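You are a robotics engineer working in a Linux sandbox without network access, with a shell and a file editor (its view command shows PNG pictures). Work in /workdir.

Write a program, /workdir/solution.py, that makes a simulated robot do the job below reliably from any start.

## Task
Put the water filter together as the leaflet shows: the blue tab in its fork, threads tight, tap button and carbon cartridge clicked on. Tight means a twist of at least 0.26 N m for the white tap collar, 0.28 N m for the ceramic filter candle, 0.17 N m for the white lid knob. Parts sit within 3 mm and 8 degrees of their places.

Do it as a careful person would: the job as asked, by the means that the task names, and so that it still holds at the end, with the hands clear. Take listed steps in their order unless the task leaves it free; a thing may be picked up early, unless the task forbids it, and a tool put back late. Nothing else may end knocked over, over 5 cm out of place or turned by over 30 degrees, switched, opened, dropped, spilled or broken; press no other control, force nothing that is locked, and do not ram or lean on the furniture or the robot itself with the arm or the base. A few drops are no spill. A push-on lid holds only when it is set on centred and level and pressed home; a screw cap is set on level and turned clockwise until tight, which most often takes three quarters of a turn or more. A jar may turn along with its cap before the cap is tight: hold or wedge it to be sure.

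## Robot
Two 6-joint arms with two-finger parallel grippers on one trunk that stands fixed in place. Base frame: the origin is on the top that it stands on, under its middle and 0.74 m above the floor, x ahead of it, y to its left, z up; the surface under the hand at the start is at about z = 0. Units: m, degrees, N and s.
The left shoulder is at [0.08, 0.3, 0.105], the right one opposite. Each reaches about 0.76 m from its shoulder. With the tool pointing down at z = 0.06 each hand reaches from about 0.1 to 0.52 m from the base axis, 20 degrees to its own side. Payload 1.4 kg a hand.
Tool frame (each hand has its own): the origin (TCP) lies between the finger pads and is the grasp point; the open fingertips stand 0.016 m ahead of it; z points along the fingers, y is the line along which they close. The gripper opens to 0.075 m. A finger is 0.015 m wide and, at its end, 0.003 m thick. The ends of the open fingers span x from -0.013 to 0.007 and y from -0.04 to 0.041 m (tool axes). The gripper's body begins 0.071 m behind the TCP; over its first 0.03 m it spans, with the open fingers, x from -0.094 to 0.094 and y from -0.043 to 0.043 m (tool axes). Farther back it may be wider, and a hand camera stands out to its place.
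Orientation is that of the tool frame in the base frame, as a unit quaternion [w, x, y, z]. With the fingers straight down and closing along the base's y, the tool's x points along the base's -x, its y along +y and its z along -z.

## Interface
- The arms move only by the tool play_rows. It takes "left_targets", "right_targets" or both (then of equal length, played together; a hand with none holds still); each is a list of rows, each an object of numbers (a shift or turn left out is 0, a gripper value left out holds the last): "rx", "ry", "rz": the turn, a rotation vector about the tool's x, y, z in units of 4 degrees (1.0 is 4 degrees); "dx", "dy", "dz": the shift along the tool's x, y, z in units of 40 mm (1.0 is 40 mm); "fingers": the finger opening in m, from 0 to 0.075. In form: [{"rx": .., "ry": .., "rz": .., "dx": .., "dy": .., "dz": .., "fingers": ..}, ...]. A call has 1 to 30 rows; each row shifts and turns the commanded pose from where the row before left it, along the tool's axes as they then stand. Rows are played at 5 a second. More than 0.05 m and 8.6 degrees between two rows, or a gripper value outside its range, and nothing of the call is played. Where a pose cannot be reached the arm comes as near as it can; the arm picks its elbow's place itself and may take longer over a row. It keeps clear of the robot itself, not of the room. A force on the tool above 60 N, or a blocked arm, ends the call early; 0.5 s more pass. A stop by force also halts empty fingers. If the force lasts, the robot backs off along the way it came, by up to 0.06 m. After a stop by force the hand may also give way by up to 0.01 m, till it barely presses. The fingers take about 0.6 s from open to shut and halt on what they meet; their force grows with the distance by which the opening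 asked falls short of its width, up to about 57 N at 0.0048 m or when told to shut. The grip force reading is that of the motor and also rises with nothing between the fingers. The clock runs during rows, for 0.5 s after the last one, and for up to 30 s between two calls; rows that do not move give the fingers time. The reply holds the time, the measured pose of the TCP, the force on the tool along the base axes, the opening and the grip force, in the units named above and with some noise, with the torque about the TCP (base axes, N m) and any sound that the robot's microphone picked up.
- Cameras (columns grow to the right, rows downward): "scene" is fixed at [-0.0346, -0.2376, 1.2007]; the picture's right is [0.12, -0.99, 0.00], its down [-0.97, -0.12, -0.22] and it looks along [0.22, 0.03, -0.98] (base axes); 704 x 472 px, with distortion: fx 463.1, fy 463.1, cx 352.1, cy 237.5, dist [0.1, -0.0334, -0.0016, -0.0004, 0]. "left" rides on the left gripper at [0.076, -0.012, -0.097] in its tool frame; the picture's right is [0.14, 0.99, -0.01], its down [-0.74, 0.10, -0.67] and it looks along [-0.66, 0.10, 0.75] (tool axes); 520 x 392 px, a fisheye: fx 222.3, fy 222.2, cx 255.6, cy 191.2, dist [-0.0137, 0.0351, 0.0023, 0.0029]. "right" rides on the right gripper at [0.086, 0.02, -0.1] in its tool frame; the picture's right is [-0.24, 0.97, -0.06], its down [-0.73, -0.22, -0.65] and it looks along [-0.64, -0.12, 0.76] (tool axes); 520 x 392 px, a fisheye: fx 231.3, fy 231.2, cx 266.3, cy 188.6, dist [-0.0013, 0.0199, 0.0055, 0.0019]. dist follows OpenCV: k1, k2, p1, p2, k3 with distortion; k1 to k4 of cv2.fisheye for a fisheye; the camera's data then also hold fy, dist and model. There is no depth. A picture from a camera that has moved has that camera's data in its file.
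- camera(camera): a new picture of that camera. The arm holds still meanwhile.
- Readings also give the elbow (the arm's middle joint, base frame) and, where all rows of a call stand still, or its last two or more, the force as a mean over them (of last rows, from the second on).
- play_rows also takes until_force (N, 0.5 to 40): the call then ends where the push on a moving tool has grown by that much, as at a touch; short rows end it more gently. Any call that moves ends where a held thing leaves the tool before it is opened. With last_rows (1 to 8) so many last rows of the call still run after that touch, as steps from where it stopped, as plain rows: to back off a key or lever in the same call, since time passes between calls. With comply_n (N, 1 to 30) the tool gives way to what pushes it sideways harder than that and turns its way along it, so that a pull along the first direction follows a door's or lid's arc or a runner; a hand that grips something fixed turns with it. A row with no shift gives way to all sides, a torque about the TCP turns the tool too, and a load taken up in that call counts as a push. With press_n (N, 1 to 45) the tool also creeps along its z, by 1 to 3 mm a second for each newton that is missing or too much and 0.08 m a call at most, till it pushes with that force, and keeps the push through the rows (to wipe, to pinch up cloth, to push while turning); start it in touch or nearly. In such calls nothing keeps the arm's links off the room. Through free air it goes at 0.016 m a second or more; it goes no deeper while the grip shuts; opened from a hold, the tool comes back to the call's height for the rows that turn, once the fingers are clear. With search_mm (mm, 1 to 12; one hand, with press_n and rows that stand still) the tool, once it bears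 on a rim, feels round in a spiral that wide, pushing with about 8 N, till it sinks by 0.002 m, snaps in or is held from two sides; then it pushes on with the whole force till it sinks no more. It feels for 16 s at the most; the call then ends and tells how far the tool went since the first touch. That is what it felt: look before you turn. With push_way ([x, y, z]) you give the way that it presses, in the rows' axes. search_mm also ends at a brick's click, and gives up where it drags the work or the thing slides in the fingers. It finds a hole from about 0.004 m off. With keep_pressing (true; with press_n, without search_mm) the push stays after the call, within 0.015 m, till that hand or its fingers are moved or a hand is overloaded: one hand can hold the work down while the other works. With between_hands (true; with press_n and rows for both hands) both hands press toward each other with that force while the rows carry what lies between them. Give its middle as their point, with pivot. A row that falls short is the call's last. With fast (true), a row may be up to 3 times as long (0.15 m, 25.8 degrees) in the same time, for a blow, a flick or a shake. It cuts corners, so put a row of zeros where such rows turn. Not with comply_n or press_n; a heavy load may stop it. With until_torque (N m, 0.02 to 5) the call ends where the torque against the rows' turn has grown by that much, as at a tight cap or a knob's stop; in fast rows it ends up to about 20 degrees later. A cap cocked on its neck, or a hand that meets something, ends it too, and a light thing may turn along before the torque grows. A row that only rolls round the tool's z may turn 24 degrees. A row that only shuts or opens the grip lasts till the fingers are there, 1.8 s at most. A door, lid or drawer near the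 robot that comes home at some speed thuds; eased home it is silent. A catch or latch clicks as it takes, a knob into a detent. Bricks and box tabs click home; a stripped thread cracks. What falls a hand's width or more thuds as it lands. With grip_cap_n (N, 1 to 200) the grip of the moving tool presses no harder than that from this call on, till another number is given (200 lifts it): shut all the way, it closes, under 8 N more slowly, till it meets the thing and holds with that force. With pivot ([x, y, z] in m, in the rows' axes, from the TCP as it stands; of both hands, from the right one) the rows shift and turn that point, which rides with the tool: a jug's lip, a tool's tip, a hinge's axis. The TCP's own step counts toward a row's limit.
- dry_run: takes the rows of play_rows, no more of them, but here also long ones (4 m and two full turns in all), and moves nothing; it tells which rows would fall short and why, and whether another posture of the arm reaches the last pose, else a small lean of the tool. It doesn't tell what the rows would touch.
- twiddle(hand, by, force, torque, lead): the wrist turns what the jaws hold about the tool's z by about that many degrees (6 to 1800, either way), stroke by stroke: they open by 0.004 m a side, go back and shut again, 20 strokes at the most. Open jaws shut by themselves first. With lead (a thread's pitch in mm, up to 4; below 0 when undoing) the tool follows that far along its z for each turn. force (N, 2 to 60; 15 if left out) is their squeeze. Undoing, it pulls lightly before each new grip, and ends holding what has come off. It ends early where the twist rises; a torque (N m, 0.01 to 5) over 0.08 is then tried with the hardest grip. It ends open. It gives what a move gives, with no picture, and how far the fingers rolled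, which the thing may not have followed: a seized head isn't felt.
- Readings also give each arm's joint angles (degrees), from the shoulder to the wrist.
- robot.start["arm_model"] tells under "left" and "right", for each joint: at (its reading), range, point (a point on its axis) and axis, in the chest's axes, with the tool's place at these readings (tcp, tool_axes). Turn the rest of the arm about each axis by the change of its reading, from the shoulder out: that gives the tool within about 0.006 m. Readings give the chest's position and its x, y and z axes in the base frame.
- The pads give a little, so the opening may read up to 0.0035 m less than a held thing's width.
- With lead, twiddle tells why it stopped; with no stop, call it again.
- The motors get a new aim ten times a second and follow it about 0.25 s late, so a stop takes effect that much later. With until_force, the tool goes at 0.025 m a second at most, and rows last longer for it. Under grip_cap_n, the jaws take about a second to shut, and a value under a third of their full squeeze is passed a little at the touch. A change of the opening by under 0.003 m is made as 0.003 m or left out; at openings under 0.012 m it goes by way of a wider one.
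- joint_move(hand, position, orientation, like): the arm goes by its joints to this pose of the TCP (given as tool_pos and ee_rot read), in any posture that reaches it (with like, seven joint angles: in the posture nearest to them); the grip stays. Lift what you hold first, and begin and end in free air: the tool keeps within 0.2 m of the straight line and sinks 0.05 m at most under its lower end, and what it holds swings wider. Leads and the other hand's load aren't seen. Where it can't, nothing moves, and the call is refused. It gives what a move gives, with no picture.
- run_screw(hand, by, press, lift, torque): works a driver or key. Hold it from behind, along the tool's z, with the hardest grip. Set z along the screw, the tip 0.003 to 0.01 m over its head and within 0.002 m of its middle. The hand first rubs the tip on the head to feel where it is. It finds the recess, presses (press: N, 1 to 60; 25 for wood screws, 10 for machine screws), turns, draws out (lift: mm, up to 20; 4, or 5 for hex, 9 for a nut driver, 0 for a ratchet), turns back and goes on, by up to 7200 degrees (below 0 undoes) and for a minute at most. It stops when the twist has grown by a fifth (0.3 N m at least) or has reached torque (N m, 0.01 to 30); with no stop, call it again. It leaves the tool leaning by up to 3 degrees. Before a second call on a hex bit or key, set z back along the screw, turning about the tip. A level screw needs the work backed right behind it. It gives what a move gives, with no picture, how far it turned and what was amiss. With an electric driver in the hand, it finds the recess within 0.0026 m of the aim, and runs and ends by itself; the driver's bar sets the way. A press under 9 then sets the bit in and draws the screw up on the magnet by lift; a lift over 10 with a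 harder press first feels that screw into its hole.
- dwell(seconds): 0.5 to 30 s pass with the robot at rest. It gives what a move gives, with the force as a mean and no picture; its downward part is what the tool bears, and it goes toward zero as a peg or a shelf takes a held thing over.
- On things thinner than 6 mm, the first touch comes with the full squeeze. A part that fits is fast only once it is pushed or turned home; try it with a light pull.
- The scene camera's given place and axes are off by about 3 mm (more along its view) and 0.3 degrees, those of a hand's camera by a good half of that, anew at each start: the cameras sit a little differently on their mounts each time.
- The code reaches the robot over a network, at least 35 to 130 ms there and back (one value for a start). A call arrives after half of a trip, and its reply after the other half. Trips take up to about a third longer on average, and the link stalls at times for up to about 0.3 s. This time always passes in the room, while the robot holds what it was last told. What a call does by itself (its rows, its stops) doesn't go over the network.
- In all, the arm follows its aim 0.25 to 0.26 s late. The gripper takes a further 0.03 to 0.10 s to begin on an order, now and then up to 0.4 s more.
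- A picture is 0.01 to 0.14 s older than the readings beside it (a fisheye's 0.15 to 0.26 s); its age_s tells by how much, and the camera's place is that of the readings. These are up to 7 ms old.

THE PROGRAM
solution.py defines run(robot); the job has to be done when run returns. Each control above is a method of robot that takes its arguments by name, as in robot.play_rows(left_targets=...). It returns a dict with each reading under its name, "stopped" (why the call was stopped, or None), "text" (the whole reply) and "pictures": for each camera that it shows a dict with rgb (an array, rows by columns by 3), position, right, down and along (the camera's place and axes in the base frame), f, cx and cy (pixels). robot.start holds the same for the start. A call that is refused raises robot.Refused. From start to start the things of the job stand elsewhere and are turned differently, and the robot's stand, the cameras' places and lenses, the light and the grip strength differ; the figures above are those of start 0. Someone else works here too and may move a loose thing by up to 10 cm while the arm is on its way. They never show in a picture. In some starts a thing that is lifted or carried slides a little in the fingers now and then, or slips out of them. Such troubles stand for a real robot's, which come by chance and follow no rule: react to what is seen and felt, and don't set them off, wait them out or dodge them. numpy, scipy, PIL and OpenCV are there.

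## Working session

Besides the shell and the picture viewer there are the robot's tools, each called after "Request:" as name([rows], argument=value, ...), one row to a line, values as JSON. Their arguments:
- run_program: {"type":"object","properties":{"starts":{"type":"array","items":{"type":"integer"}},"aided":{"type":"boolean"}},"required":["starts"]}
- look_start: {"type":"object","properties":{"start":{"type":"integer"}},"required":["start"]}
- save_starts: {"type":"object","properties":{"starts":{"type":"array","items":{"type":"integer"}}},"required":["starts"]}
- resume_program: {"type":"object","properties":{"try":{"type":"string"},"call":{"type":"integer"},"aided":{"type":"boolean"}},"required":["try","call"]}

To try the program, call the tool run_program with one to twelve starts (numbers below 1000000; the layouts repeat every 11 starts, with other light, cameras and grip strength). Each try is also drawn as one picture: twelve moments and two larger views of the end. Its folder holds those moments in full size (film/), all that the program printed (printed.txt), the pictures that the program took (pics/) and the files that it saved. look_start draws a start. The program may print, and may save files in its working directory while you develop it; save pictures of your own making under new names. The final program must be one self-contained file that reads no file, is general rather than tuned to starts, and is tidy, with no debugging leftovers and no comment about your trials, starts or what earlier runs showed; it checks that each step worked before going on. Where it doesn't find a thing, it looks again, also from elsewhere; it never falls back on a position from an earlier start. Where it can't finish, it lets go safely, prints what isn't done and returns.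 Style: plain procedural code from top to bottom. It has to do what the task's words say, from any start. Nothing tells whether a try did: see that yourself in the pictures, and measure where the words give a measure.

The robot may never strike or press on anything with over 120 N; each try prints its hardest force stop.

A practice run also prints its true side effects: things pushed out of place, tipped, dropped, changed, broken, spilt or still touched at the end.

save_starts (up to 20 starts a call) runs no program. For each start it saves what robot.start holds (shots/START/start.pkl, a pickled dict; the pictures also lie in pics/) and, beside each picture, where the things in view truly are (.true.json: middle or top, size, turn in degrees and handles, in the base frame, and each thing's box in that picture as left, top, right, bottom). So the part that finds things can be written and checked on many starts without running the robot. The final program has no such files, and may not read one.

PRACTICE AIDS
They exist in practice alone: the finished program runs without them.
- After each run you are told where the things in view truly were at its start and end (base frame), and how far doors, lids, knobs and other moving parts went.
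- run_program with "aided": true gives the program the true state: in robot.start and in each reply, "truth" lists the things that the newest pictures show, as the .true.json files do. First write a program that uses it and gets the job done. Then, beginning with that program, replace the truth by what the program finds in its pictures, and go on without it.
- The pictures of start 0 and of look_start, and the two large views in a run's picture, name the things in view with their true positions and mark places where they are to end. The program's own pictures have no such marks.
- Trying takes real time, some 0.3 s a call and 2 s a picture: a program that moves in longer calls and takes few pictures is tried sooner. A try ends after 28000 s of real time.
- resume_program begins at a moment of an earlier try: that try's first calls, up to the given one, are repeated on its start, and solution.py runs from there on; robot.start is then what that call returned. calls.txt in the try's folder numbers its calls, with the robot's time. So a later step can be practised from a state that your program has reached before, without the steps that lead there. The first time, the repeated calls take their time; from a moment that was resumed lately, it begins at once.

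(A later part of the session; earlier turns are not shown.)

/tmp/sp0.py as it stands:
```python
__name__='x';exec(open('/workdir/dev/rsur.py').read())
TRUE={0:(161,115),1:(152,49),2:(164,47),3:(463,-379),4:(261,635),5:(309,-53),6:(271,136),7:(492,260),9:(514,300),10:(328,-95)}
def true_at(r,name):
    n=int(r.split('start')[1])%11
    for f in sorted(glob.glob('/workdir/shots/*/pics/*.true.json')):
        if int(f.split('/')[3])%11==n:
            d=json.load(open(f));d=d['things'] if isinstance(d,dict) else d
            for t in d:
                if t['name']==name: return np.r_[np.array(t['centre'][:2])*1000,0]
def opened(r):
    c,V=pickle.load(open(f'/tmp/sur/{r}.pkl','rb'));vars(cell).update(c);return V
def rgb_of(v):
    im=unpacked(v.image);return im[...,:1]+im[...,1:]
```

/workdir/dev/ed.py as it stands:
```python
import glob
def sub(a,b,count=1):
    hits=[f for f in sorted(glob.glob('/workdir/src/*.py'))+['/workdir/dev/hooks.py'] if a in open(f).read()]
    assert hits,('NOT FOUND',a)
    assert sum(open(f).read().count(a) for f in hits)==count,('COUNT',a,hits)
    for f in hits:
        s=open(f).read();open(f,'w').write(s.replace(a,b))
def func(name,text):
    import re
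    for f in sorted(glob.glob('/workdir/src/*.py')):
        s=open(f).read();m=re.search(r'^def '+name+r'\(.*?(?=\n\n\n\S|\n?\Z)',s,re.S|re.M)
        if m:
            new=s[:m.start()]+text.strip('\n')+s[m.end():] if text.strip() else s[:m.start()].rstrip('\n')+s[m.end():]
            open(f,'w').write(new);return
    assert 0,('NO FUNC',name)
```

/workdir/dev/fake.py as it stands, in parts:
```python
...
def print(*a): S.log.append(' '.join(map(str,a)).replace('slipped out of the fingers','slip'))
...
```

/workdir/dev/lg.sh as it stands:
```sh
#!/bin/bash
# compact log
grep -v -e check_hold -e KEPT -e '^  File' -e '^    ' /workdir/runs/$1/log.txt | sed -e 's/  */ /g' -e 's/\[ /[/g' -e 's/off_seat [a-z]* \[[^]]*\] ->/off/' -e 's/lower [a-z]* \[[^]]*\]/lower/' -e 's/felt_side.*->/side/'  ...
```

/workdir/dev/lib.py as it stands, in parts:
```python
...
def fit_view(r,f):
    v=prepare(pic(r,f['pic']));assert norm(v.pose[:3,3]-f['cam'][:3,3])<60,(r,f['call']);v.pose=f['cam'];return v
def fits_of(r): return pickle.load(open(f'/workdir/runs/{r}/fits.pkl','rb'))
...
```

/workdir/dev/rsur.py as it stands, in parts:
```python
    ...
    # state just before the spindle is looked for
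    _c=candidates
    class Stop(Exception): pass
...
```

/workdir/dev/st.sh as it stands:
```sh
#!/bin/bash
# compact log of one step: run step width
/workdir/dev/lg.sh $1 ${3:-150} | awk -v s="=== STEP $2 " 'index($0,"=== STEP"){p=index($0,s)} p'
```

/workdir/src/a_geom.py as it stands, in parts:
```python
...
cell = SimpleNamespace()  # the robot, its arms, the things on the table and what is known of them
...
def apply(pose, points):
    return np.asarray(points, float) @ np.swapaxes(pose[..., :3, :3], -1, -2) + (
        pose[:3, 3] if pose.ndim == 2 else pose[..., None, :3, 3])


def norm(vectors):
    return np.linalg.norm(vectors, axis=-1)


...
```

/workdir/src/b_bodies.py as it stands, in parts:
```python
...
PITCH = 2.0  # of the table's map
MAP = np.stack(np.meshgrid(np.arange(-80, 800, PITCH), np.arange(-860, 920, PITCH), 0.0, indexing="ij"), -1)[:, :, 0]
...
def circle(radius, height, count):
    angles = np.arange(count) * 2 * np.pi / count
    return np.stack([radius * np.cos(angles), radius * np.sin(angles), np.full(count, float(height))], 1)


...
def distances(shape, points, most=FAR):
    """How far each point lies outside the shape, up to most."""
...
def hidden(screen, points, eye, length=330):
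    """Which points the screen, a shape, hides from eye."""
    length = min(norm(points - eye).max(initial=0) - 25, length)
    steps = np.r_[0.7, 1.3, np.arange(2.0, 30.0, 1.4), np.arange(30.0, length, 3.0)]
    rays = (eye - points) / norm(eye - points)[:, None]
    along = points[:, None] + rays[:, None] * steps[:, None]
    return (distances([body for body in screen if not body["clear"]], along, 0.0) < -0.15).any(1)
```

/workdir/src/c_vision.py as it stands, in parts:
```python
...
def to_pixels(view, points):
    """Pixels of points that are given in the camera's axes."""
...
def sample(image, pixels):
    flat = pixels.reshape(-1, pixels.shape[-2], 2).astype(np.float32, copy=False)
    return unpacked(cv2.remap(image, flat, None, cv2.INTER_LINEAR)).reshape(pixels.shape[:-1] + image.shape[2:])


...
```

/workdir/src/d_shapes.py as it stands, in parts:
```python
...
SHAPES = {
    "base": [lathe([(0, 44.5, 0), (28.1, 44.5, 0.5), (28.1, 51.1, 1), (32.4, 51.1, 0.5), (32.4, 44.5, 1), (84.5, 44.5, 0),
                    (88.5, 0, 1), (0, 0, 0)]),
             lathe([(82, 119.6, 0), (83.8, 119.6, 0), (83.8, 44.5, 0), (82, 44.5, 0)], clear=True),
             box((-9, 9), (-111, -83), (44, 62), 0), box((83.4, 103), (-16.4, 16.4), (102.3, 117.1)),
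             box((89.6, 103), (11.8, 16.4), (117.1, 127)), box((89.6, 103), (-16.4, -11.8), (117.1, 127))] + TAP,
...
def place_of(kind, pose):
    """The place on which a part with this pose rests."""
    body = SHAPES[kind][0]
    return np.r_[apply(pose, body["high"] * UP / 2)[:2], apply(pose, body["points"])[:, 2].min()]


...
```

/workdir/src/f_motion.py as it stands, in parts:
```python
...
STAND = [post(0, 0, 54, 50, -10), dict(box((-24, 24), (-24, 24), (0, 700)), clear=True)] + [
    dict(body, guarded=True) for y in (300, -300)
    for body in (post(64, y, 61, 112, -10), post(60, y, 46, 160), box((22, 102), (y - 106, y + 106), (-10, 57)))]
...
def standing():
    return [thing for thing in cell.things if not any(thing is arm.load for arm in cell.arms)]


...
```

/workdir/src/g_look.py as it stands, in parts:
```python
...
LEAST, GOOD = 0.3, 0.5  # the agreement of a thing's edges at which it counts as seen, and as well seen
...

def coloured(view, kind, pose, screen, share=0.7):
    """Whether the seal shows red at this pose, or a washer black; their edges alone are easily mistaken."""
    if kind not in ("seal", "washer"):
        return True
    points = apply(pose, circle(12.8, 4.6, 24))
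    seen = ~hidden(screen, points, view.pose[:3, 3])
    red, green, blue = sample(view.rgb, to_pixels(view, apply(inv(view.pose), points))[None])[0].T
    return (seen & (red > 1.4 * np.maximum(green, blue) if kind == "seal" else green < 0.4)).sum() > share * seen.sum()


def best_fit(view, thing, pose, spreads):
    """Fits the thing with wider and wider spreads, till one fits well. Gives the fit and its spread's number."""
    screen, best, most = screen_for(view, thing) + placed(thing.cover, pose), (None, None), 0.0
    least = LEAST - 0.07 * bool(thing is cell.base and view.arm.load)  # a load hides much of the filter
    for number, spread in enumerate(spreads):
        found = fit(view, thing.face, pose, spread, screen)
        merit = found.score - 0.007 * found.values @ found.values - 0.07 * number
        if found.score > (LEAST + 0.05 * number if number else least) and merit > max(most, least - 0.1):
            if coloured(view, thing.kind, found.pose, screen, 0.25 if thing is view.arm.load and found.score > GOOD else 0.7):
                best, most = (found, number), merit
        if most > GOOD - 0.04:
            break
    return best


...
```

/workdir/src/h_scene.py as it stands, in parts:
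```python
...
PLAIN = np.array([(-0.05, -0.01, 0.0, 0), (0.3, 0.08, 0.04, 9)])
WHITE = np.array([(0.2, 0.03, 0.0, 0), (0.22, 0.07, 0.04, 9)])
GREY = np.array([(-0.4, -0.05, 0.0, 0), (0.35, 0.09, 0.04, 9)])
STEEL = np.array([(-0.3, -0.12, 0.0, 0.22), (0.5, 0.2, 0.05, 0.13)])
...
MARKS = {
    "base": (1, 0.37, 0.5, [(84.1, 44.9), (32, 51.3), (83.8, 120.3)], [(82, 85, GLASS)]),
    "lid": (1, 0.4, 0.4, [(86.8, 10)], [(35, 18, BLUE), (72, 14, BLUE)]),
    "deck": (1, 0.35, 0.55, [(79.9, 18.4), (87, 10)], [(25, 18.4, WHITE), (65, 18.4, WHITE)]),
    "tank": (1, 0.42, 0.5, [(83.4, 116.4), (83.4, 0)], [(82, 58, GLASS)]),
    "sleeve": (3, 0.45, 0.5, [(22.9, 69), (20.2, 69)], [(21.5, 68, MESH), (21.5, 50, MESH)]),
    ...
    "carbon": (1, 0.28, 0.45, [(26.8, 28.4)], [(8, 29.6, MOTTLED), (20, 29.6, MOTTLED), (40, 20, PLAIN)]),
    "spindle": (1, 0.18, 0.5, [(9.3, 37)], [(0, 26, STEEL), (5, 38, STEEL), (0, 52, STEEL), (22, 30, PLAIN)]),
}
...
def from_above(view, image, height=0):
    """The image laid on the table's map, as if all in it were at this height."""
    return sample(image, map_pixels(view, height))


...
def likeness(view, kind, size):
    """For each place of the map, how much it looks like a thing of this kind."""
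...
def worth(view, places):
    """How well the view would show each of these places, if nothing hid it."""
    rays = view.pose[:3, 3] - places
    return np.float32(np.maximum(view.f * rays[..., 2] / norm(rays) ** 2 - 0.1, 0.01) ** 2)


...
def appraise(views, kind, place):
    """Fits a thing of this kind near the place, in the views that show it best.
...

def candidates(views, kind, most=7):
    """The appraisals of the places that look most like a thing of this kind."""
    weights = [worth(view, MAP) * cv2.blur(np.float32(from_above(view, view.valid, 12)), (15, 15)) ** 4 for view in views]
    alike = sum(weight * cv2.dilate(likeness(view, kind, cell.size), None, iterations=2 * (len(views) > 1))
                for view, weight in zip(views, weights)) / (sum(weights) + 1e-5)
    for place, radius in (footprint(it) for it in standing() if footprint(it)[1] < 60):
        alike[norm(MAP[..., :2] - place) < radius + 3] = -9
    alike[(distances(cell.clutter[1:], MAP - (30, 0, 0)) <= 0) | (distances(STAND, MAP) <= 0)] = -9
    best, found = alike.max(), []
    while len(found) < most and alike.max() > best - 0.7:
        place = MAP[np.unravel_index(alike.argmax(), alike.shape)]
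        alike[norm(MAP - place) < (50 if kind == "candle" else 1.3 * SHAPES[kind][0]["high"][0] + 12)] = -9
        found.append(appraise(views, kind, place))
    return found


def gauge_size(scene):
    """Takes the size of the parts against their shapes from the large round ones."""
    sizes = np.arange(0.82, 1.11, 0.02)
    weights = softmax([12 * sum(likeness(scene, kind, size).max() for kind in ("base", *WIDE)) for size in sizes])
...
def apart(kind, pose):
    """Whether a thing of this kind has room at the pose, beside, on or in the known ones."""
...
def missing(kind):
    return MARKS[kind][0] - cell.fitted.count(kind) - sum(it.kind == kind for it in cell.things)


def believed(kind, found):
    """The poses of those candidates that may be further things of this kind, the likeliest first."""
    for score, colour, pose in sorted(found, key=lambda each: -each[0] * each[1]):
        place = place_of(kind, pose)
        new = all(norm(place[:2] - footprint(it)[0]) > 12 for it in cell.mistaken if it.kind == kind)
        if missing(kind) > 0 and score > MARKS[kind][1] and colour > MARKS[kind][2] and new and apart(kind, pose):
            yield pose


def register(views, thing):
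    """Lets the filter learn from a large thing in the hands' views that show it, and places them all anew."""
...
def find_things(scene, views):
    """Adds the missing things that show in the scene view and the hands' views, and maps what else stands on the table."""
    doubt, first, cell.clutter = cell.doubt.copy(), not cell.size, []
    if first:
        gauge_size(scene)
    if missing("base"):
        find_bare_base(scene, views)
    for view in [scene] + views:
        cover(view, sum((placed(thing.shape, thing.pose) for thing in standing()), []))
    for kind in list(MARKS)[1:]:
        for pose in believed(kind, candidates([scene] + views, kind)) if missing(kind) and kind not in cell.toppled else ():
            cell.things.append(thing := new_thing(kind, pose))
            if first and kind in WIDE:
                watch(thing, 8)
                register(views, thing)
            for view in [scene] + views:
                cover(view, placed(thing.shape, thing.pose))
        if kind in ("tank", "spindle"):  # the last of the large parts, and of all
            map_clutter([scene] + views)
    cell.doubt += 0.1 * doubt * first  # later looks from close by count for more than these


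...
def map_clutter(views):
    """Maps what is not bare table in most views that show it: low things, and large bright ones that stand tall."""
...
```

```bash
cd /workdir; cat > /tmp/e1.py <<'E'
exec(open('/workdir/dev/ed.py').read())
sub('''WHITE = np.array(''','''SMOOTH = np.array([(-0.1, -0.01, 0.0, 0.03), (0.3, 0.08, 0.04, 0.1)])
WHITE = np.array(''')
sub('(0, 52, STEEL), (22, 30, PLAIN)]),','(0, 52, STEEL), (22, 30, SMOOTH), (16, 0, SMOOTH)]),')
func('candidates','''
def candidates(views, kind, most=7):
    """The appraisals of the places that look most like a thing of this kind.
    The spindle is faint, and too slim to be mapped as clutter, so clutter speaks against it."""
    weights = [worth(view, MAP) * cv2.blur(np.float32(from_above(view, view.valid, 12)), (15, 15)) ** 4 for view in views]
    crowded = ndimage.gaussian_filter(np.float32(~cell.bare), 14 / PITCH) if kind == "spindle" else np.zeros(MAP.shape[:2])
    alike = sum(weight * cv2.dilate(likeness(view, kind, cell.size), None, iterations=2 * (len(views) > 1))
                for view, weight in zip(views, weights)) / (sum(weights) + 1e-5) - crowded
    for place, radius in (footprint(it) for it in standing() if footprint(it)[1] < 60):
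        alike[norm(MAP[..., :2] - place) < radius + 3] = -9
    alike[(distances(cell.clutter[1:], MAP - (30, 0, 0)) <= 0) | (distances(STAND, MAP) <= 0)] = -9
    best, found = alike.max(), []
    while len(found) < most and alike.max() > best - 0.7:
        at = np.unravel_index(alike.argmax(), alike.shape)
        alike[norm(MAP - MAP[at]) < (50 if kind == "candle" else 1.3 * SHAPES[kind][0]["high"][0] + 12)] = -9
        score, colour, pose = appraise(views, kind, MAP[at])
        found.append((score, colour * (1 - crowded[at] / 2), pose))
    return found
''')
func('believed','''
def believed(kind, found):
    """The poses of those candidates that may be further things of this kind, the likeliest first."""
    edges, colours = MARKS[kind][1:3]
    for score, colour, pose in sorted(found, key=lambda each: (edges - each[0]) * (each[1] - colours)):
        place = place_of(kind, pose)
        new = all(norm(place[:2] - footprint(it)[0]) > 12 for it in cell.mistaken if it.kind == kind)
        if missing(kind) > 0 and score > edges and colour > colours and new and apart(kind, pose):
            yield pose
''')
sub('''if kind in ("tank", "spindle"):  # the last of the large parts, and of all''','''if kind in ("tank", "carbon", "spindle"):  # after the large parts, before the spindle, and at the end''')
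func('coloured','''
def coloured(view, kind, pose, screen, share=0.7):
    """Whether the seal shows red at this pose, a washer black or the spindle grey; their edges alone are easily mistaken."""
    if kind not in ("seal", "washer", "spindle"):
        return True
    points = apply(pose, circle(6, 38, 24) if kind == "spindle" else circle(12.8, 4.6, 24))
    seen = ~hidden(screen, points, view.pose[:3, 3])
    red, green, blue = sample(view.rgb, to_pixels(view, apply(inv(view.pose), points))[None])[0].T
    right = {"seal": red > 1.4 * np.maximum(green, blue), "washer": green < 0.4, "spindle": np.maximum(red, green) < 1.35 * blue + 0.05}
    return (seen & right[kind]).sum() > share * seen.sum()
''')
sub('''    least = LEAST - 0.07 * bool(thing is cell.base and view.arm.load)  # a load hides much of the filter
''','''    least = LEAST - 0.07 * bool(thing.kind == "spindle" or thing is cell.base and view.arm.load)  # faint, or much hidden
''')
E
python3 /tmp/e1.py; cat > /tmp/q2.py <<'E'
exec(open('/tmp/sp0.py').read())
for r in sys.argv[1:]:
    t=time.time();V=opened(r);T=true_at(r,'tap spindle');map_clutter(V)
    C=candidates(V,'spindle');B=list(believed('spindle',C))
    n=bad=0
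    for f in fits_of(r):
        if abs(f['shape'][0]['high'][0]-9.3)<0.1 and (f['who'] in('check_hold','seat_fit') or f['who']=='locate' and norm(f['pose'][:2,3]-T[:2])<9):
            try: v=fit_view(r,f)
            except AssertionError: continue
            n+=1;bad+=not coloured(v,'spindle',f['found'].pose,f['screen'],0.9)
    print(r[-2:],''.join('*' if norm(p[:2,3]-T[:2])<9 else '-' for p in B),' '.join(f"{'*' if norm(p[:2,3]-T[:2])<9 else ''}{s:.2f}/{c:.2f}" for s,c,p in C),n,bad,flush=True)
E
L=$(ls /tmp/sur | sed 's/.pkl//'); A=$(echo $L | cut -d' ' -f1-9); B=$(echo $L | cut -d' ' -f10-); (python3 /tmp/q2.py $A > /tmp/s1.txt 2>&1 &  python3 /tmp/q2.py $B > /tmp/s2.txt 2>&1; wait); cat /tmp/s1.txt /tmp/s2.txt
```

```text
37 * *0.47/0.76 0.01/0.75 -0.02/0.71 0.01/0.77 -0.00/0.73 0.02/0.72 0.02/0.74 8 1
39 * *0.44/0.82 -0.01/0.72 -0.01/0.76 -0.02/0.64 -0.03/0.65 -0.02/0.68 -0.01/0.66 8 0
42 * 0.01/0.75 *0.34/0.61 0.11/0.67 0.01/0.77 0.16/0.66 0.01/0.76 -0.00/0.76 10 0
44 * *0.48/0.78 0.05/0.72 0.06/0.70 -0.01/0.74 -0.03/0.75 -0.01/0.76 0.01/0.76 9 0
45 * *0.45/0.80 -0.04/0.81 0.02/0.77 -0.06/0.80 -0.06/0.79 -0.04/0.80 -0.05/0.78 9 0
Traceback (most recent call last):
  File "/tmp/q2.py", line 6, in <module>
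    for f in fits_of(r):
             ~~~~~~~^^^
  File "<string>", line 22, in fits_of
FileNotFoundError: [Errno 2] No such file or directory: '/workdir/runs/074_start46/fits.pkl'
61 * *0.44/0.79 0.01/0.76 0.01/0.72 -0.02/0.75 -0.03/0.74 -0.03/0.71 0.05/0.65 10 2
62 *- *0.25/0.63 0.16/0.65 0.16/0.67 0.19/0.59 0.14/0.63 0.04/0.71 0.04/0.69 0 0
64 * 0.03/0.81 0.04/0.80 *0.24/0.68 0.01/0.78 0.03/0.60 -0.01/0.75 0.04/0.78 2 0
65 *- *0.38/0.81 -0.01/0.75 -0.01/0.75 -0.01/0.75 0.01/0.74 0.20/0.61 0.02/0.79 8 0
66 * *0.53/0.83 -0.03/0.76 0.00/0.70 -0.06/0.76 0.01/0.72 9 0
67 * *0.53/0.76 0.10/0.66 0.12/0.74 0.13/0.69 0.03/0.72 0.06/0.74 0.00/0.75 8 0
68 * *0.39/0.77 0.01/0.76 0.01/0.78 0.02/0.78 0.01/0.77 -0.01/0.74 0.04/0.67 11 0
69 * *0.48/0.81 -0.03/0.78 -0.05/0.75 -0.05/0.76 -0.05/0.79 -0.04/0.75 -0.02/0.80 9 0
70 * *0.47/0.79 -0.04/0.66 -0.02/0.64 0.07/0.67 0.01/0.76 -0.02/0.70 0.05/0.72 13 1
```

```bash
cd /workdir; cat > /tmp/e1.py <<'E'
exec(open('/workdir/dev/ed.py').read())
sub('def candidates(views, kind, most=7):','def candidates(views, kind, most=12):')
E
python3 /tmp/e1.py; cat > /tmp/q3.py <<'E'
exec(open('/tmp/sp0.py').read())
for r in ['072_start37','075_start61','075_start70','075_start60','074_start49','074_start52']:
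    out=[]
    for f in fits_of(r):
        if abs(f['shape'][0]['high'][0]-9.3)<0.1 and f['who'] in('check_hold','seat_fit','locate'):
            try: v=fit_view(r,f)
            except AssertionError: continue
            out.append(f['who'][0]+str(max([0]+[s for s in range(1,10) if coloured(v,'spindle',f['found'].pose,f['screen'],s/10)])))
    print(r,out)
E
python3 /tmp/q3.py; sed -i 's/for f in fits_of(r):/for f in []:/' /tmp/q2.py; (python3 /tmp/q2.py 074_start46 074_start49 > /tmp/s1.txt 2>&1 &  python3 /tmp/q2.py 074_start52 075_start60 > /tmp/s2.txt 2>&1; wait); cat /tmp/s1.txt /tmp/s2.txt
```

```text
072_start37 ['l9', 'c9', 'c9', 'c9', 's9', 's9', 's9', 's5']
075_start61 ['l9', 'c9', 'c9', 'c9', 'c9', 'c9', 's9', 's9', 's4', 's5']
075_start70 ['l9', 'c9', 'c9', 'c9', 'c9', 'c9', 'c9', 'c9', 'c9', 's9', 's9', 's9', 's4']
075_start60 ['l9', 'l9', 'l9', 'l9', 'c9', 'c9', 'c9', 'c9', 's9', 's9', 's9', 's6']
074_start49 ['l9', 'c9', 'c9', 'c9', 'c9', 's9', 's9', 's9', 's9']
074_start52 ['l9', 'l9', 'c9', 'c9', 'c9', 'c9', 'c9', 'c9', 'c9', 'c9', 'c9', 'c9', 'c9', 's9', 's9', 's9', 's9']
46 * *0.40/0.88 -0.02/0.72 -0.02/0.73 -0.05/0.73 -0.05/0.73 -0.03/0.77 -0.04/0.72 -0.03/0.75 0.04/0.80 -0.04/0.71 -0.05/0.78 0.03/0.80 0 0
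49 **- *0.46/0.75 0.08/0.72 0.08/0.70 0.05/0.60 -0.00/0.65 *0.34/0.80 0.05/0.75 0.01/0.72 0.05/0.71 0.21/0.57 0.09/0.72 -0.03/0.71 0 0
52 * *0.36/0.88 0.03/0.74 0.00/0.77 0.05/0.64 -0.01/0.77 -0.03/0.72 0.01/0.72 -0.00/0.75 -0.00/0.76 -0.01/0.77 -0.00/0.73 -0.01/0.75 0 0
60 * *0.40/0.85 0.06/0.64 -0.02/0.74 -0.02/0.75 0.02/0.67 -0.01/0.75 0.06/0.77 -0.02/0.74 0.02/0.72 0.06/0.71 0.03/0.69 -0.01/0.69 0 0
```

```bash
cd /workdir; dev/st.sh 075_start66 0 190 | cut -c1-190 | head -70
```

```text
[83|92] === STEP 0 ('seal', 0)
[83|92] next_carry seal [300.1 -200.4 71.7] -> (seal[331. -495. 0.] plan(right w0 t20 -30>100 sFalse m33) None)
[100|140] calibrate right -> None base est [422.4 -182.4 0.6] -81.4 size 0.997 true [398. -194. 64.] tilt 0 yaw -82.0 [0.0, 0.129]
[103|144] examine view seal[331. -495. 1.] [330.8 -495.3 0.6] 5 -> fit(0.93 v0.0 l0)
[104|144] go_above seal[331. -495. 1.] plan(right w0 t20 -30>100 sFalse m33) -> True
[107|152] lower 3 -> 5.2 F[0. -0.2 5.2] T[0.11, -0.11, 0.0] o46.2 z17.0
[109|158] grip right seal 0 -> None F[-0.3 0.1 6.9] T[0.03, 0.01, 0.0] o15.3 z17.0
[113|162] off [-2.3 -2.5 32.9 -0.4 0.1 -0. ]
[115|164] off [2. 0.5 24.5 0. 0.5 -0.3]
[117|166] off [0.4 0.5 20. -0. -0.4 0.1]
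[118|170] lower 2 -> 17.8 F[0.8 0.8 3. ] T[-0.01, 0.02, 0.01] o15.1 z107.0
[121|175] best_hand fn (8 14 20 28) (-6 15 36) 37.7 True -> (right 28 160.0 120.0)
[124|179] best_hand fn (8 14 20 28 36 44) (0 33) 25.6 False -> (right 20 100.0 0.0)
[128|183] seat_check right seal [0. -124.1 71.5] -> [-3.9 0.4 12.5 -0.3 -50.8 -0.1]
[128|183] best_hand fn (20 32 44 56 68) (0) 45 True -> (right 20 160.0 120.0)
[131|188] seat_check right seal [0. -124.1 71.5] -> [-3.7 0.3 12.5 -1.6 -52.2 -0.7]
[134|194] seat_check right seal [0. -124.1 71.5] -> [-4.4 0.2 13. -0.8 -51.3 -0.4]
[140|206] grip right seal 0 -> None F[0.2 0.4 0.1] T[0.0, 0.02, -0.02] o28.4 z96.6
[141|207] take_off [0. -124.1 71.5] [-3.9 0.3 12.5 -0.8 -51.3 -0.4] -> None
seal: the seal did not sit well
[149|220] survey -> view missing []
[158|240] lower -> 17.6 F[1. -0.5 5.2] T[0.01, -0.06, 0.06] o28.4 z16.6
[161|243] set_down right [200. 40. 1.1] 140.0 -> None
[161|243] next_carry seal [300.4 -201.7 72.3] -> (seal[200. 40. 1.] plan(right w0 t12 50>100 sFalse m32) None)
[166|250] examine view seal[201. 39. 1.] [201.1 39.4 1. ] 5 -> fit(0.68 v0.0 l0)
[167|250] go_above seal[201. 39. 1.] plan(right w0 t12 50>100 sFalse m32) -> True
[170|257] lower 3 -> 4.8 F[0.3 -0.5 5.1] T[0.07, 0.08, 0.01] o45.4 z17.0
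[171|261] grip right seal 0 -> None F[-0.5 -1. 4.4] T[0.05, 0.02, -0.03] o14.6 z16.9
[175|265] off [9. -9.2 33.1 -0.5 -0.4 0.8]
[177|268] off [-0.1 1.2 25.5 0.5 0.6 0.6]
[179|270] off [0.3 0.1 21.7 -0.2 0. -0.1]
[181|277] lower 2 -> 18.2 F[-0.5 0.2 4.5] T[-0.03, 0.05, -0.01] o14.6 z107.0
[184|282] best_hand fn (8 14 20 28) (-6 15 36) 37.7 True -> (right 28 160.0 120.0)
[187|285] best_hand fn (8 14 20 28 36 44) (0 33) 25.6 False -> (right 20 100.0 0.0)
[191|290] seat_check right seal [0. -124.1 71.5] -> [3.8 -0.8 12.6 8.3 52.4 4.5]
[191|290] best_hand fn (20 32 44 56 68) (0) 45 True -> (right 20 -180.0 120.0)
[194|296] seat_check right seal [0. -124.1 71.5] -> [5.8 -0.5 13.1 11.6 44.2 1.9]
[197|302] seat_check right seal [0. -124.1 71.5] -> [4.3 0. 12.2 -0.2 54.3 -8.2]
[204|313] grip right seal 0 -> None F[-0.1 0.2 -0.1] T[0.0, -0.01, 0.03] o28.8 z97.3
[205|314] take_off [0. -124.1 71.5] [4.3 -0.5 12.6 8.3 52.4 1.9] -> None
seal: the seal did not sit well
[213|326] survey -> view missing []
[218|342] lower -> 17.1 F[-0.5 -1.4 5.3] T[-0.03, 0.04, -0.02] o28.8 z17.1
[221|344] set_down right [200. 40. 0.7] 60.0 -> None
[221|344] next_carry seal [287.4 -196.9 72.1] -> (seal[200. 40. 1.] plan(right w0 t12 50>110 sFalse m32) None)
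[226|349] examine view seal[203. 38. 1.] [202.7 37.7 0.7] 5 -> fit(0.66 v0.0 l0)
[229|352] go_above seal[203. 38. 1.] plan(right w0 t12 50>110 sFalse m32) -> True
[232|357] lower 3 -> 5.1 F[-0.2 -0.6 4.5] T[0.07, 0.04, 0.02] o45.9 z17.0
[233|361] grip right seal 0 -> None F[-0.7 -1.1 3.9] T[0.02, 0.0, 0.0] o14.6 z17.0
[237|365] off [-1.5 -3.8 30.6 -0.3 -0.2 -0.1]
[239|368] off [-1.3 2.4 26. 0.1 0.8 -0.1]
[241|370] off [0.8 0.1 22.4 -0.1 -0.1 0. ]
[243|372] off [0.2 0.5 20.4 0.2 0.3 -0.2]
[244|376] lower 2 -> 18.1 F[0.5 0.6 2.5] T[-0.04, -0.02, -0.05] o14.4 z106.7
[247|381] best_hand fn (8 14 20 28) (-6 15 36) 37.8 True -> (right 28 160.0 120.0)
[263|414] lower 4 -> 4.1 F[0.3 0.4 5.2] T[0.0, 0.07, 0.0] o19.0 z108.9
[270|427] lower 4 -> 4.3 F[-1.4 -0.7 5.5] T[-0.05, 0.01, 0.02] o19.2 z109.1
[271|428] best_hand fn (8 14 20 28 36 44) (0 33) 25.6 False -> (right 20 110.0 0.0)
[280|442] lower 5 -> 14.9 F[-0.5 -0. 6.5] T[-0.03, 0.04, 0.02] o22.3 z108.6
[282|448] lower 5 -> 14.6 F[0.2 -0.2 6.7] T[-0.01, 0.05, 0.01] o25.1 z108.4
[283|449] bear 8 0 moved [0. -0.4 -0.6] [-0.1 -0. -0.2] F[-1.7 -0.3 6.7] T[-0.03, 0.03, 0.01] o25.1 z107.8 
[284|451] bear 11 0 moved [0.2 -0.4 -0.9] [-0. 0. -0.] F[-0.6 0.5 9. ] T[-0.04, 0.05, -0.02] o25.1 z106.9 [-0. 0. 0. -0. 0. -0.]
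[285|452] bear 15 0 moved [0.1 0.4 -3.3] [-0.3 0.2 0.1] F[-0.7 -0.1 11.2] T[-0.05, -0.02, 0.03] o25.1 z103.5 [-0. 1. 1. -0. 1. -0.]
[286|454] bear 20 0 moved [0.5 -1. -2.7] [-0.2 0.3 -0.3] F[-1.9 -0.2 14.6] T[-0.02, 0.01, 0.0] o25.1 z100.9 [-0. 1. 1. -0. 1. -0.]
[287|456] bear 26 0 moved [-0.3 -0.5 -6.4] [-0.1 0.3 0.1] F[-2.6 0.2 15.9] T[-0.06, -0.02, -0.02] o25.1 z94.5 [-0. 1. 1. -1. 1. -0.]
[290|458] seat_check right seal [0. -124.1 71.5] -> [0. 0.1 0.8 -0.2 -0.1 0. ]
[290|458] base est [410.3 -184.7 0.8] -84.7 size 0.998 true [385. -195. 64.] tilt 0 yaw -85.0 [0.0, 0.129] [(([287., -197., 76.]), 0, 5.0, [0.073, 0.078])]
```

```bash
cd /workdir; cat src/k_build.py
```

```text
# ---------------------------------------------------------------- building the filter

# the twist that is tight, the push while tightening, and the degrees after which the thread must have run out
TWISTS = {"collar": (0.26, 9, 1200), "candle": (0.28, 24, 1200), "knob": (0.17, 18, 1900)}
WIDE, CLICKING = ("deck", "tank", "lid"), ("button", "carbon")
CLICKS = (20, 28, 35, 42, 47.5)
# the opening of the fingers that push a part home, and the forces
PUSHES = {"button": (6, CLICKS), "carbon": (6, CLICKS), "seal": (22.6, (8, 11, 15, 20, 26)), "spindle": (0, (6,)),
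          "mineral": (6, (10, 18, 28, 40)), "washer": (18, (7, 12)), "sleeve": (40, (6, 9))}


def seated(arm, seat):
    """The tool's pose with its load in the seat."""
    return cell.base.pose @ seat @ inv(arm.load.hold)


def load_offset(arm, seat, joints=None):
    """How the load stands off the seat: a shift and a turn in the seat's axes."""
    return offset_of(inv(cell.base.pose @ seat) @ true_tool(arm, joints) @ arm.load.hold)


def off_seat(view, seat):
    """How the load stands off the seat in this view."""
    if not check_hold(view):
        raise Trouble(f"the {view.arm.load.kind} does not show in the fingers")
    return load_offset(view.arm, seat)


def align(arm, seat, height):
    """Brings the load to this height above the seat, by eye. A small part in a leaning hand slides ahead
    when it lands, so it is brought in a little short."""
    bottom = (true_tool(arm) @ arm.load.hold)[:3, 3]
    giving = true_tool(arm, arm.joints - strain(arm, arm.joints, bottom, -5 * UP)) @ arm.load.hold
    slide = (inv(cell.base.pose @ seat)[:3, :3] @ (giving[:3, 3] - bottom))[:2]
    seat = seat @ shift(*-0.3 * slide * max(1 - 6 / norm(slide), 0) * (arm.load.kind in TWISTS))
    for count, gain in enumerate((1, 1, 0.6, 0.5)):
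        off = off_seat(see_base(arm), seat)
        if norm(off[3:5]) > 6 and merits(arm, seated(arm, seat)[None], (height, height + 9), arm.opening, obstacles()) == -np.inf:
            raise Trouble(f"the {arm.load.kind} has slid too far in the fingers")
        if count and norm(off[:2]) < 0.7 and norm(off[3:]) < 1 and (arm.load.kind != "deck" or abs(off[5]) < 0.3):
            break
        hop(arm, shift(z=height + 3 * (count == 0)) @ seated(arm, seat @ shift(*off[:2] * (1 - gain))))


def goes_in(offs):
    """For offsets from a seat (x, y, turn): the chances that the part's rim, and that the deck's tab, go in."""
    return expit(5 - 4.5 * norm(offs[..., :2])), expit(5 - 4.5 * np.abs(offs[..., 1] + 1.7 * offs[..., 2]))


def felt_side(arm, seat, free_force, free_torque):
    """Toward which side a wide load is off, by where it bears on the rim: a vector in the seat's axes."""
    lever = (true_tool(arm) - true_tool(arm) @ arm.load.hold)[:3, 3]
    force = arm.force - free_force
    bears = np.cross(UP, 1000 * (arm.torque - free_torque) + np.cross(lever, force)) / max(force[2], 2)
    side = (inv(cell.base.pose @ seat)[:3, :3] @ bears)[:2] / max(norm(bears), 60)
    return side * (-1 if arm.load.kind == "tank" else 1)


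def peck(arm, seat):
    """Sets the load down again and again, each time where it is likeliest to go in, till it does."""
    kind, spec = arm.load.kind, PARTS[arm.load.kind]
    counts, leeway = np.array([1, 1, kind == "deck"]), 4 if kind in TWISTS or kind in CLICKING else 7
    errors = cell.rng.standard_t(4, (2000, 3)) * (1.0, 1.0, 0.5) * counts  # that the eye may make
    belief = np.ones(len(errors))
    for _ in range(16):
        before, free = arm.joints, (arm.force, arm.torque)
        if lower(arm, seated(arm, seat)) < 0.75 * spec.caught * cell.size and norm(load_offset(arm, seat)[:2]) < 0.7 * leeway:
            return
        side, view = felt_side(arm, seat, *free) * (kind in WIDE), snap(arm)
        locate(view, cell.base)
        off = off_seat(view, seat)
        if off[2] < spec.caught and norm(off[:2]) < leeway:
            return
        if off[2] < min(spec.caught, spec.rim - spec.seat - 7):
            raise Trouble(f"the {kind} slid past its place")
        if askew(off):
            raise Trouble(f"the {kind} has turned in the fingers")
        place, rests = cell.base.pose @ seat, off[[0, 1, 5]] * counts
        landed = load_offset(arm, seat, before)[[0, 1, 5]] * counts
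        offs = np.linspace(landed, rests, 7)[1:, None] + errors
        rim, tab = goes_in(offs)
        belief *= 1.15 - (rim * tab ** counts[2]).max(0)
        belief *= np.exp(2 * ((1 - rim[-1]) * (offs[-1, :, :2] @ side) / norm(offs[-1, :, :2]) + counts[2] * rim[-1] * side[0]))
        aims = -cell.rng.choice(errors, 300, p=belief / belief.sum())
        rim, tab = goes_in(aims[:, None] + errors)
        x, y, turn = aims[((rim * tab ** counts[2]) @ belief).argmax()] - (0.7 * landed + 0.3 * rests)
        hop(arm, place @ shift(x, y, 7) @ spin("z", turn) @ inv(place) @ true_tool(arm))
    arm.shunned.append((arm.joints, 20, 10))
    raise Trouble(f"the {kind} does not go into its place")


def look_past(arm, tool):
    """Looks at the filter from both sides of this tool pose, at which the load hides it."""
    for aside in (tool @ shift(y=side) for side in (-85, 85)):
        if merits(arm, aside[None], (0,), arm.opening, obstacles()) > 8:
            travel(arm, aside)
            with suppress(Lost):
                see_base(arm)


def put_in(arm, seat):
    """Lowers the load into its place, as far as it goes with a light push."""
    spec = PARTS[arm.load.kind]
    height = (spec.rim - spec.seat) * cell.size + 4
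    if arm.load.kind == "lid":
        look_past(arm, shift(z=height + 24) @ seated(arm, seat))
    travel(arm, shift(z=height + 9) @ seated(arm, seat))
    if arm.load.kind == "tank":  # it passes the candles with room to spare, and the deck shows only from lower down
        check_hold(snap(arm))
        settle(arm, shift(z=height + 9) @ seated(arm, seat), 2)
        height = 10
        if press(arm, 4, 30) < 65:
            raise Lost("the tank does not pass the candles")
    align(arm, seat, height)
    if arm.load.kind != "seal":
        return peck(arm, seat)
    lower(arm, seated(arm, seat), 2)  # it is squashed in the fingers, so it is laid on top of the neck and let spring back
    play(arm, [row(fingers=opening) for opening in np.arange(arm.opening, 31 * cell.size, 3.1)[1:] for _ in range(2)])


def fingertips(seat):
    """A function that gives the tool's pose with its fingertips at a height above the seat."""
    return lambda turn, tilt, height=0: (cell.base.pose @ seat @ spin("z", turn) @ shift(z=height) @ grow(1 / cell.size)
                                         @ spin("y", -tilt) @ DOWN @ shift(-5.5, 0, -16))


def start_seal(seat):
    """Works the seal onto the top of the tap's neck. The tap's body is as wide as the seal, so fingers that shut
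    on it bring the seal to the middle. Then they press it level with the neck's top."""
    tips, wide = fingertips(seat), PARTS["seal"].width * cell.size + 8
    arm, tilt, turn, stroke = best_hand(tips, (8, 14, 20, 28), (-6, 15, 36), wide, True)
    turns = turn - np.linspace(0, min(stroke, 100), 3)
    park(other(arm))
    travel(arm, tips(turn, tilt, 36), wide)
    if askew(seat_fit(see_base(arm), "seal", seat)):
        return
    for turn in turns:
        move(arm, tips(turn, tilt, -6) @ shift(3), 8)
        play(arm, [row(fingers=0)] * 3 + [row(fingers=wide)] * 2, grip_cap_n=5)
    for turn in turns[::-2]:
        rise(arm, tips(turn, tilt, 34)[2, 3] - true_tool(arm)[2, 3])
        move(arm, tips(turn, tilt, 34))
        set_fingers(arm, 19 * cell.size, 3, grip_cap_n=200)
        if askew(seat_fit(see_base(arm), "seal", seat)):
            break
        hop(arm, tips(turn, tilt, 28))
        lower(arm, tips(turn, tilt, 16), 4)
    rise(arm, 20)


def push_home(kind, seat):
    """Pushes the part down with the fingertips, harder and harder; one that clicks on, till it clicks. Gives the arm."""
    opening, forces = PUSHES[kind]
    tips, start = fingertips(seat @ shift(z=SHAPES[kind][0]["high"][2])), PARTS[kind].caught + 4
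    arm, tilt, turn, _ = best_hand(tips, (8, 14, 20, 28, 36, 44), (0, start + 12), opening + 3, False)
    park(other(arm))
    travel(arm, tips(turn, tilt, start + 12))
    if askew(seat_fit(see_base(arm), kind, seat)):
        return arm
    set_fingers(arm, opening * cell.size, 3, grip_cap_n=200)
    settle(arm, tips(turn, tilt, start), 0.4)
    inward = -apply(cell.base.pose, seat[:3, 3] * (1, 1, 0)) + cell.base.pose[:3, 3]
    if lower(arm, tips(turn, tilt), 5) > 8 and kind == "seal":  # a fingertip rests on the neck
        play(arm, [row(fingers=arm.opening + 3.1)] * 12, press_n=4, push_way=push_way(arm))
        lower(arm, tips(turn, tilt), 5)
    for force in forces:
        bear(arm, apply(true_tool(arm), (5.5, 0, 16)), force, [0] * 5, inward / 650 - UP)
        if clicked() or kind not in CLICKING and true_tool(arm)[2, 3] < tips(turn, tilt, 1)[2, 3]:
            break
    rise(arm, HOVER)
    set_fingers(arm, 45, 2)
    return arm


def clicked():
    return "snap" in cell.heard or "click" in cell.heard


def twist(arm, kind, seat, degrees, firmly=False):
    """Turns the part in the fingers clockwise, by this much at most. Tells whether it is tight now.
    For the last bit, or all the way if firmly, the hand bears down hard, so that nothing turns along."""
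    tight, hard_push, _ = TWISTS[kind]
    start, push = true_tool(arm), hard_push if firmly else 7
    centre = np.r_[apply(cell.base.pose, seat[:3, 3])[:2], apply(start, (0, 0, 8))[2]]
    bear(arm, centre, push, [0])
    if not bear(arm, centre, push, np.linspace(0, -degrees, int(degrees / 7.5) + 2)[1:], until_torque=0.55 * tight):
        return False
    for count in range(20):
        felt = (arm.torque + np.cross(true_tool(arm)[:3, 3] - centre, arm.force) / 1000)[2]
        wanting = 1.4 * tight + 0.05 - felt
        if count and wanting < 0:
            return True
        if -offset_of(true_tool(arm) @ inv(start))[5] > degrees - 4 or count > 3 and felt < 0.6 * tight:
            break
        push = hard_push + 2 * np.clip(count - 2, 0, 3) * (kind != "collar")
        bear(arm, centre, float(push), [-np.clip(1 + 10 * wanting, 1.5, 3.5) * (count > 0)] * 3)
    return False


def wall_grasp(arm, around):
    """The arm's best pinch on the base's wall, well clear of the shape around: its turn, tilt and way; or None."""
    options = [(tilt, way) for tilt in PARTS["base's wall"].tilts for way in (0, 180)]
    tools = np.array([grasp_of("base's wall", cell.base.pose, TURNS, tilt, way) for tilt, way in options])
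    merit = merits(arm, tools, (0, HOVER), 30, obstacles() + around)
    merit += 0.05 * norm(tools[..., :3, 3] - apply(cell.base.pose, (0, TAP_Y, 0)))
    i, j = np.unravel_index(merit.argmax(), merit.shape)
    return (TURNS[j], *options[i]) if merit.max() > 12 else None


def hold_base(arm, around):
    """The arm holds the base by its wall, so that it cannot swing round its tap."""
    if not (pinch := wall_grasp(arm, around)):
        return park(arm)
    if not arm.calibrated:
        calibrate(arm)
    travel(arm, shift(z=HOVER) @ grasp_of("base's wall", cell.base.pose, *pinch), 30)
    see_base(arm)
    move(arm, shift(z=HOVER * 0.8) @ grasp_of("base's wall", cell.base.pose, *pinch))
    settle(arm, grasp_of("base's wall", cell.base.pose, *pinch), 1)
    grip(arm, "base's wall")


def screw(kind, seat):
    """Screws the part down, stroke by stroke, till it is tight. Gives the arm."""
    name = "candle's top" if kind == "candle" else kind
    width = PARTS[name].width * cell.size

    def grasp(turn, tilt, height=3):
        return grasp_of(name, cell.base.pose @ seat @ shift(z=height), turn, tilt)

    arm, tilt, turn, stroke = best_hand(grasp, PARTS[name].tilts, (0, 20), width + 14, True)
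    if kind == "collar":
        postures = joints_for(arm, np.concatenate([grasp(turn - np.linspace(0, stroke, 4), tilt, lift) for lift in (3, HOVER)]))
        hold_base(other(arm), sum((arm_shape(arm, joints) for joints in postures), []))
    else:
        park(other(arm))
    travel(arm, grasp(turn, tilt, 30), width + 14)
    before, height = cell.base.pose, 5
    for done in np.arange(0, TWISTS[kind][2] + 900, stroke):
        loosen(BASE, (1, 1, 1))
        off = seat_fit(see_base(arm), kind, seat)
        height = height if off is None else np.clip(off[2] - 2, 3, 12)
        dragged = -offset_of(inv(before) @ cell.base.pose)[5]
        if dragged > 40:
            break
        rows = rows_through(arm, joints_for(arm, line(true_tool(arm), grasp(turn, tilt, height), 8.0)))
        play(arm, rows + [row(), row(fingers=width - 8)], grip_cap_n=200)
        if not width - 5 < arm.opening < width + 4:
            raise Trouble(f"the fingers missed the {kind}")
        if twist(arm, kind, seat, stroke, dragged > 8 or done > TWISTS[kind][2]):
            for hand in (arm, other(arm)) if kind == "collar" else (arm,):
                let_go(hand)
            return arm
        rows, arm.strain = easing(arm) + [row(fingers=width + 14)], 0.0
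        back = offset_of(grasp(turn, tilt) @ inv(true_tool(arm)))[5]
        turns = np.linspace(turn - back, turn, int(abs(back) / 14) + 2)[1:]
        play(arm, rows + rows_through(arm, joints_for(arm, grasp(turns, tilt, height + 1)), pace=1.8), fast=True)
    rise(arm, HOVER)
    raise Trouble(f"the {kind} does not get tight")


def present(view, kind, found, screen):
    """Whether a fit on the filter is borne out: by its colour, or because the edges that the part would hide don't show."""
    if PARTS[kind].flat:
        return coloured(view, kind, found.pose, screen)
    edges = visible_edges(view, cell.built, cell.base.pose, screen)
    behind = hidden(placed(SHAPES[kind], found.pose), apply(cell.base.pose, edges[0]), view.pose[:3, 3])
    return found.score > agreement(view, [each[behind] for each in edges], cell.base.pose) + 0.08


def seat_fit(view, kind, seat):
    """How far the part sits off its seat, as a shift and a turn; None if it shows neither there nor stuck above it."""
    screen, best, most = screen_for(view, cell.base) + placed(cell.built, cell.base.pose), None, LEAST
    spread = np.array([1.0, 1.0, 3, 1.5, 1.5, 3 if kind == "deck" else 0.01] if kind in WIDE else [0.7, 0.7, 4, 3, 3, 0.01])
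    guesses = [shift(z=height) for height in np.arange(0, PARTS[kind].caught + 3, 9)]
    guesses += [spin("z", turn) @ shift(4.5, 0, 13) @ spin("y", 48) @ spin("z", -turn) for turn in TURNS[::4] if kind == "seal"]
    for number, guess in enumerate(guesses):
        found = fit(view, SHAPES[kind], cell.base.pose @ seat @ guess, spread * (2, 2, 1, 3, 3, 1) ** np.sign(number), screen)
        off = offset_of(inv(cell.base.pose @ seat) @ found.pose)
        merit = found.score - 0.08 * (number > 0) - 0.006 * found.values @ found.values
        if merit > most and off[2] > -6 and present(view, kind, found, screen):
            best, most = off, merit
    return best


def seat_check(arm, kind, seat):
    loosen(BASE, (1.5, 1.5, 1))
    view = snap(arm)
    locate(view, cell.base)
    return seat_fit(view, kind, seat)


def askew(off):
    return off is not None and norm(off[3:5]) > 28


def sits(off):
    """A part that is all the way down cannot lean much, whatever it seems to do."""
    return off is not None and abs(off[2]) < 2.4 and norm(off[3:5]) < (7 if off[2] > 0.5 else 11)


def inspect(kind, seat, arm=None):
    """Looks how the part sits: from where this arm is, and unless it sits well, from two other sides."""
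    tips = fingertips(seat @ shift(z=SHAPES[kind][0]["high"][2] + PARTS[kind].caught + 14))
    show_on_filter(kind, seat)
    offs = [seat_check(arm, kind, seat)] if arm else []
    if not any(map(sits, offs)):
        with suppress(Trouble):
            arm, tilt, turn, stroke = best_hand(tips, (20, 32, 44, 56, 68), (0,), 45, True)
            park(other(arm))
            for turn in (turn, turn - stroke):
                travel(arm, tips(turn, tilt), 45)
                offs.append(seat_check(arm, kind, seat))
    offs = [off for off in offs if off is not None]
    return np.median(offs, 0) if offs else None


def show_on_filter(kind=None, seat=None):
    """Gives the filter the shape of what is built, and of a part that rests on it still loose."""
    loose = placed(SHAPES[kind], seat @ shift(z=0 if cell.loose.fast else 3)) if kind else []
    cell.base.shape, cell.base.cover = cell.built + loose, loose * (kind in WIDE)
    cell.base.face = cell.built[cell.covered:] + loose * (kind in TWISTS)


def add_to_filter(kind, seat, off):
    """From now on the part belongs to the filter's shape. What comes on a wide part goes by where that part lies."""
    if kind in WIDE:
        play_in_seat = shift(*off[:2]) @ spin("z", off[5])
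        cell.base.pose, cell.built = cell.base.pose @ play_in_seat, placed(cell.built, inv(play_in_seat))
    cell.covered = len(cell.built) if kind in ("deck", "lid") else cell.covered
    cell.built = cell.built + placed(SHAPES[kind], seat)
    cell.fitted, cell.loose = cell.fitted + [kind], None
    show_on_filter()


def place(kind, seat):
    """Brings a part to its seat and lets go of it, after a first stroke if it is one to screw on. Gives the arm."""
    plan = fetch(kind, cell.base.pose @ seat)
    arm, cell.heard = plan.arm, ""
    loosen(BASE, (0.4, 0.4, 0.15))
    put_in(arm, seat @ spin("z", plan.put * (kind != "deck")))
    cell.things.remove(arm.load)
    cell.loose, arm.load = arm.load, None
    cell.loose.fast = twist(arm, kind, seat, plan.stroke) if kind in TWISTS else kind in CLICKING and clicked()
    show_on_filter(kind, seat)
    let_go(arm)
    return arm


def take_off(seat, off):
    """Takes a part that sits badly off the filter again."""
    thing = cell.loose
    thing.pose, thing.fast = cell.base.pose @ seat @ nudge([*off[:3], *off[3:] * 42 / max(norm(off[3:]), 42)]), False
    show_on_filter()
    plan = planner(thing, thing.pose, cell.base.pose @ seat, True)(thing.pose)
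    if plan and thing.kind not in TWISTS:
        park(other(plan.arm))
        travel(plan.arm, shift(z=HOVER) @ grasp_of(thing.kind, thing.pose, plan.pick, plan.tilt, plan.way), open_width(thing.kind))
        take(thing, plan)
        cell.things.append(thing)
        cell.loose = None


def fasten(kind, seat, arm):
    """Screws or clicks the part on, or pushes it down if it sticks, and checks that it sits in its place."""
    thing, clicks = cell.loose, kind in CLICKING
    for count in range(3):
        if kind in TWISTS and not thing.fast:
            arm, thing.fast = screw(kind, seat), True
        elif kind in PUSHES and not thing.fast and (count or clicks or kind == "seal"):
            if kind == "seal":
                start_seal(seat)
            arm, thing.fast = push_home(kind, seat), clicks and clicked()
        off = inspect(kind, seat, arm)
        if thing.fast and (clicks or off is None or off[2] < 4) or sits(off) and (not clicks or count == 2):
            return add_to_filter(kind, seat, off)
        if off is None:
            raise Lost(f"the {kind} does not show in its place")
        if kind not in PUSHES or askew(off):
            break
    take_off(seat, off)
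    raise Trouble(f"the {kind} did not sit well")
```

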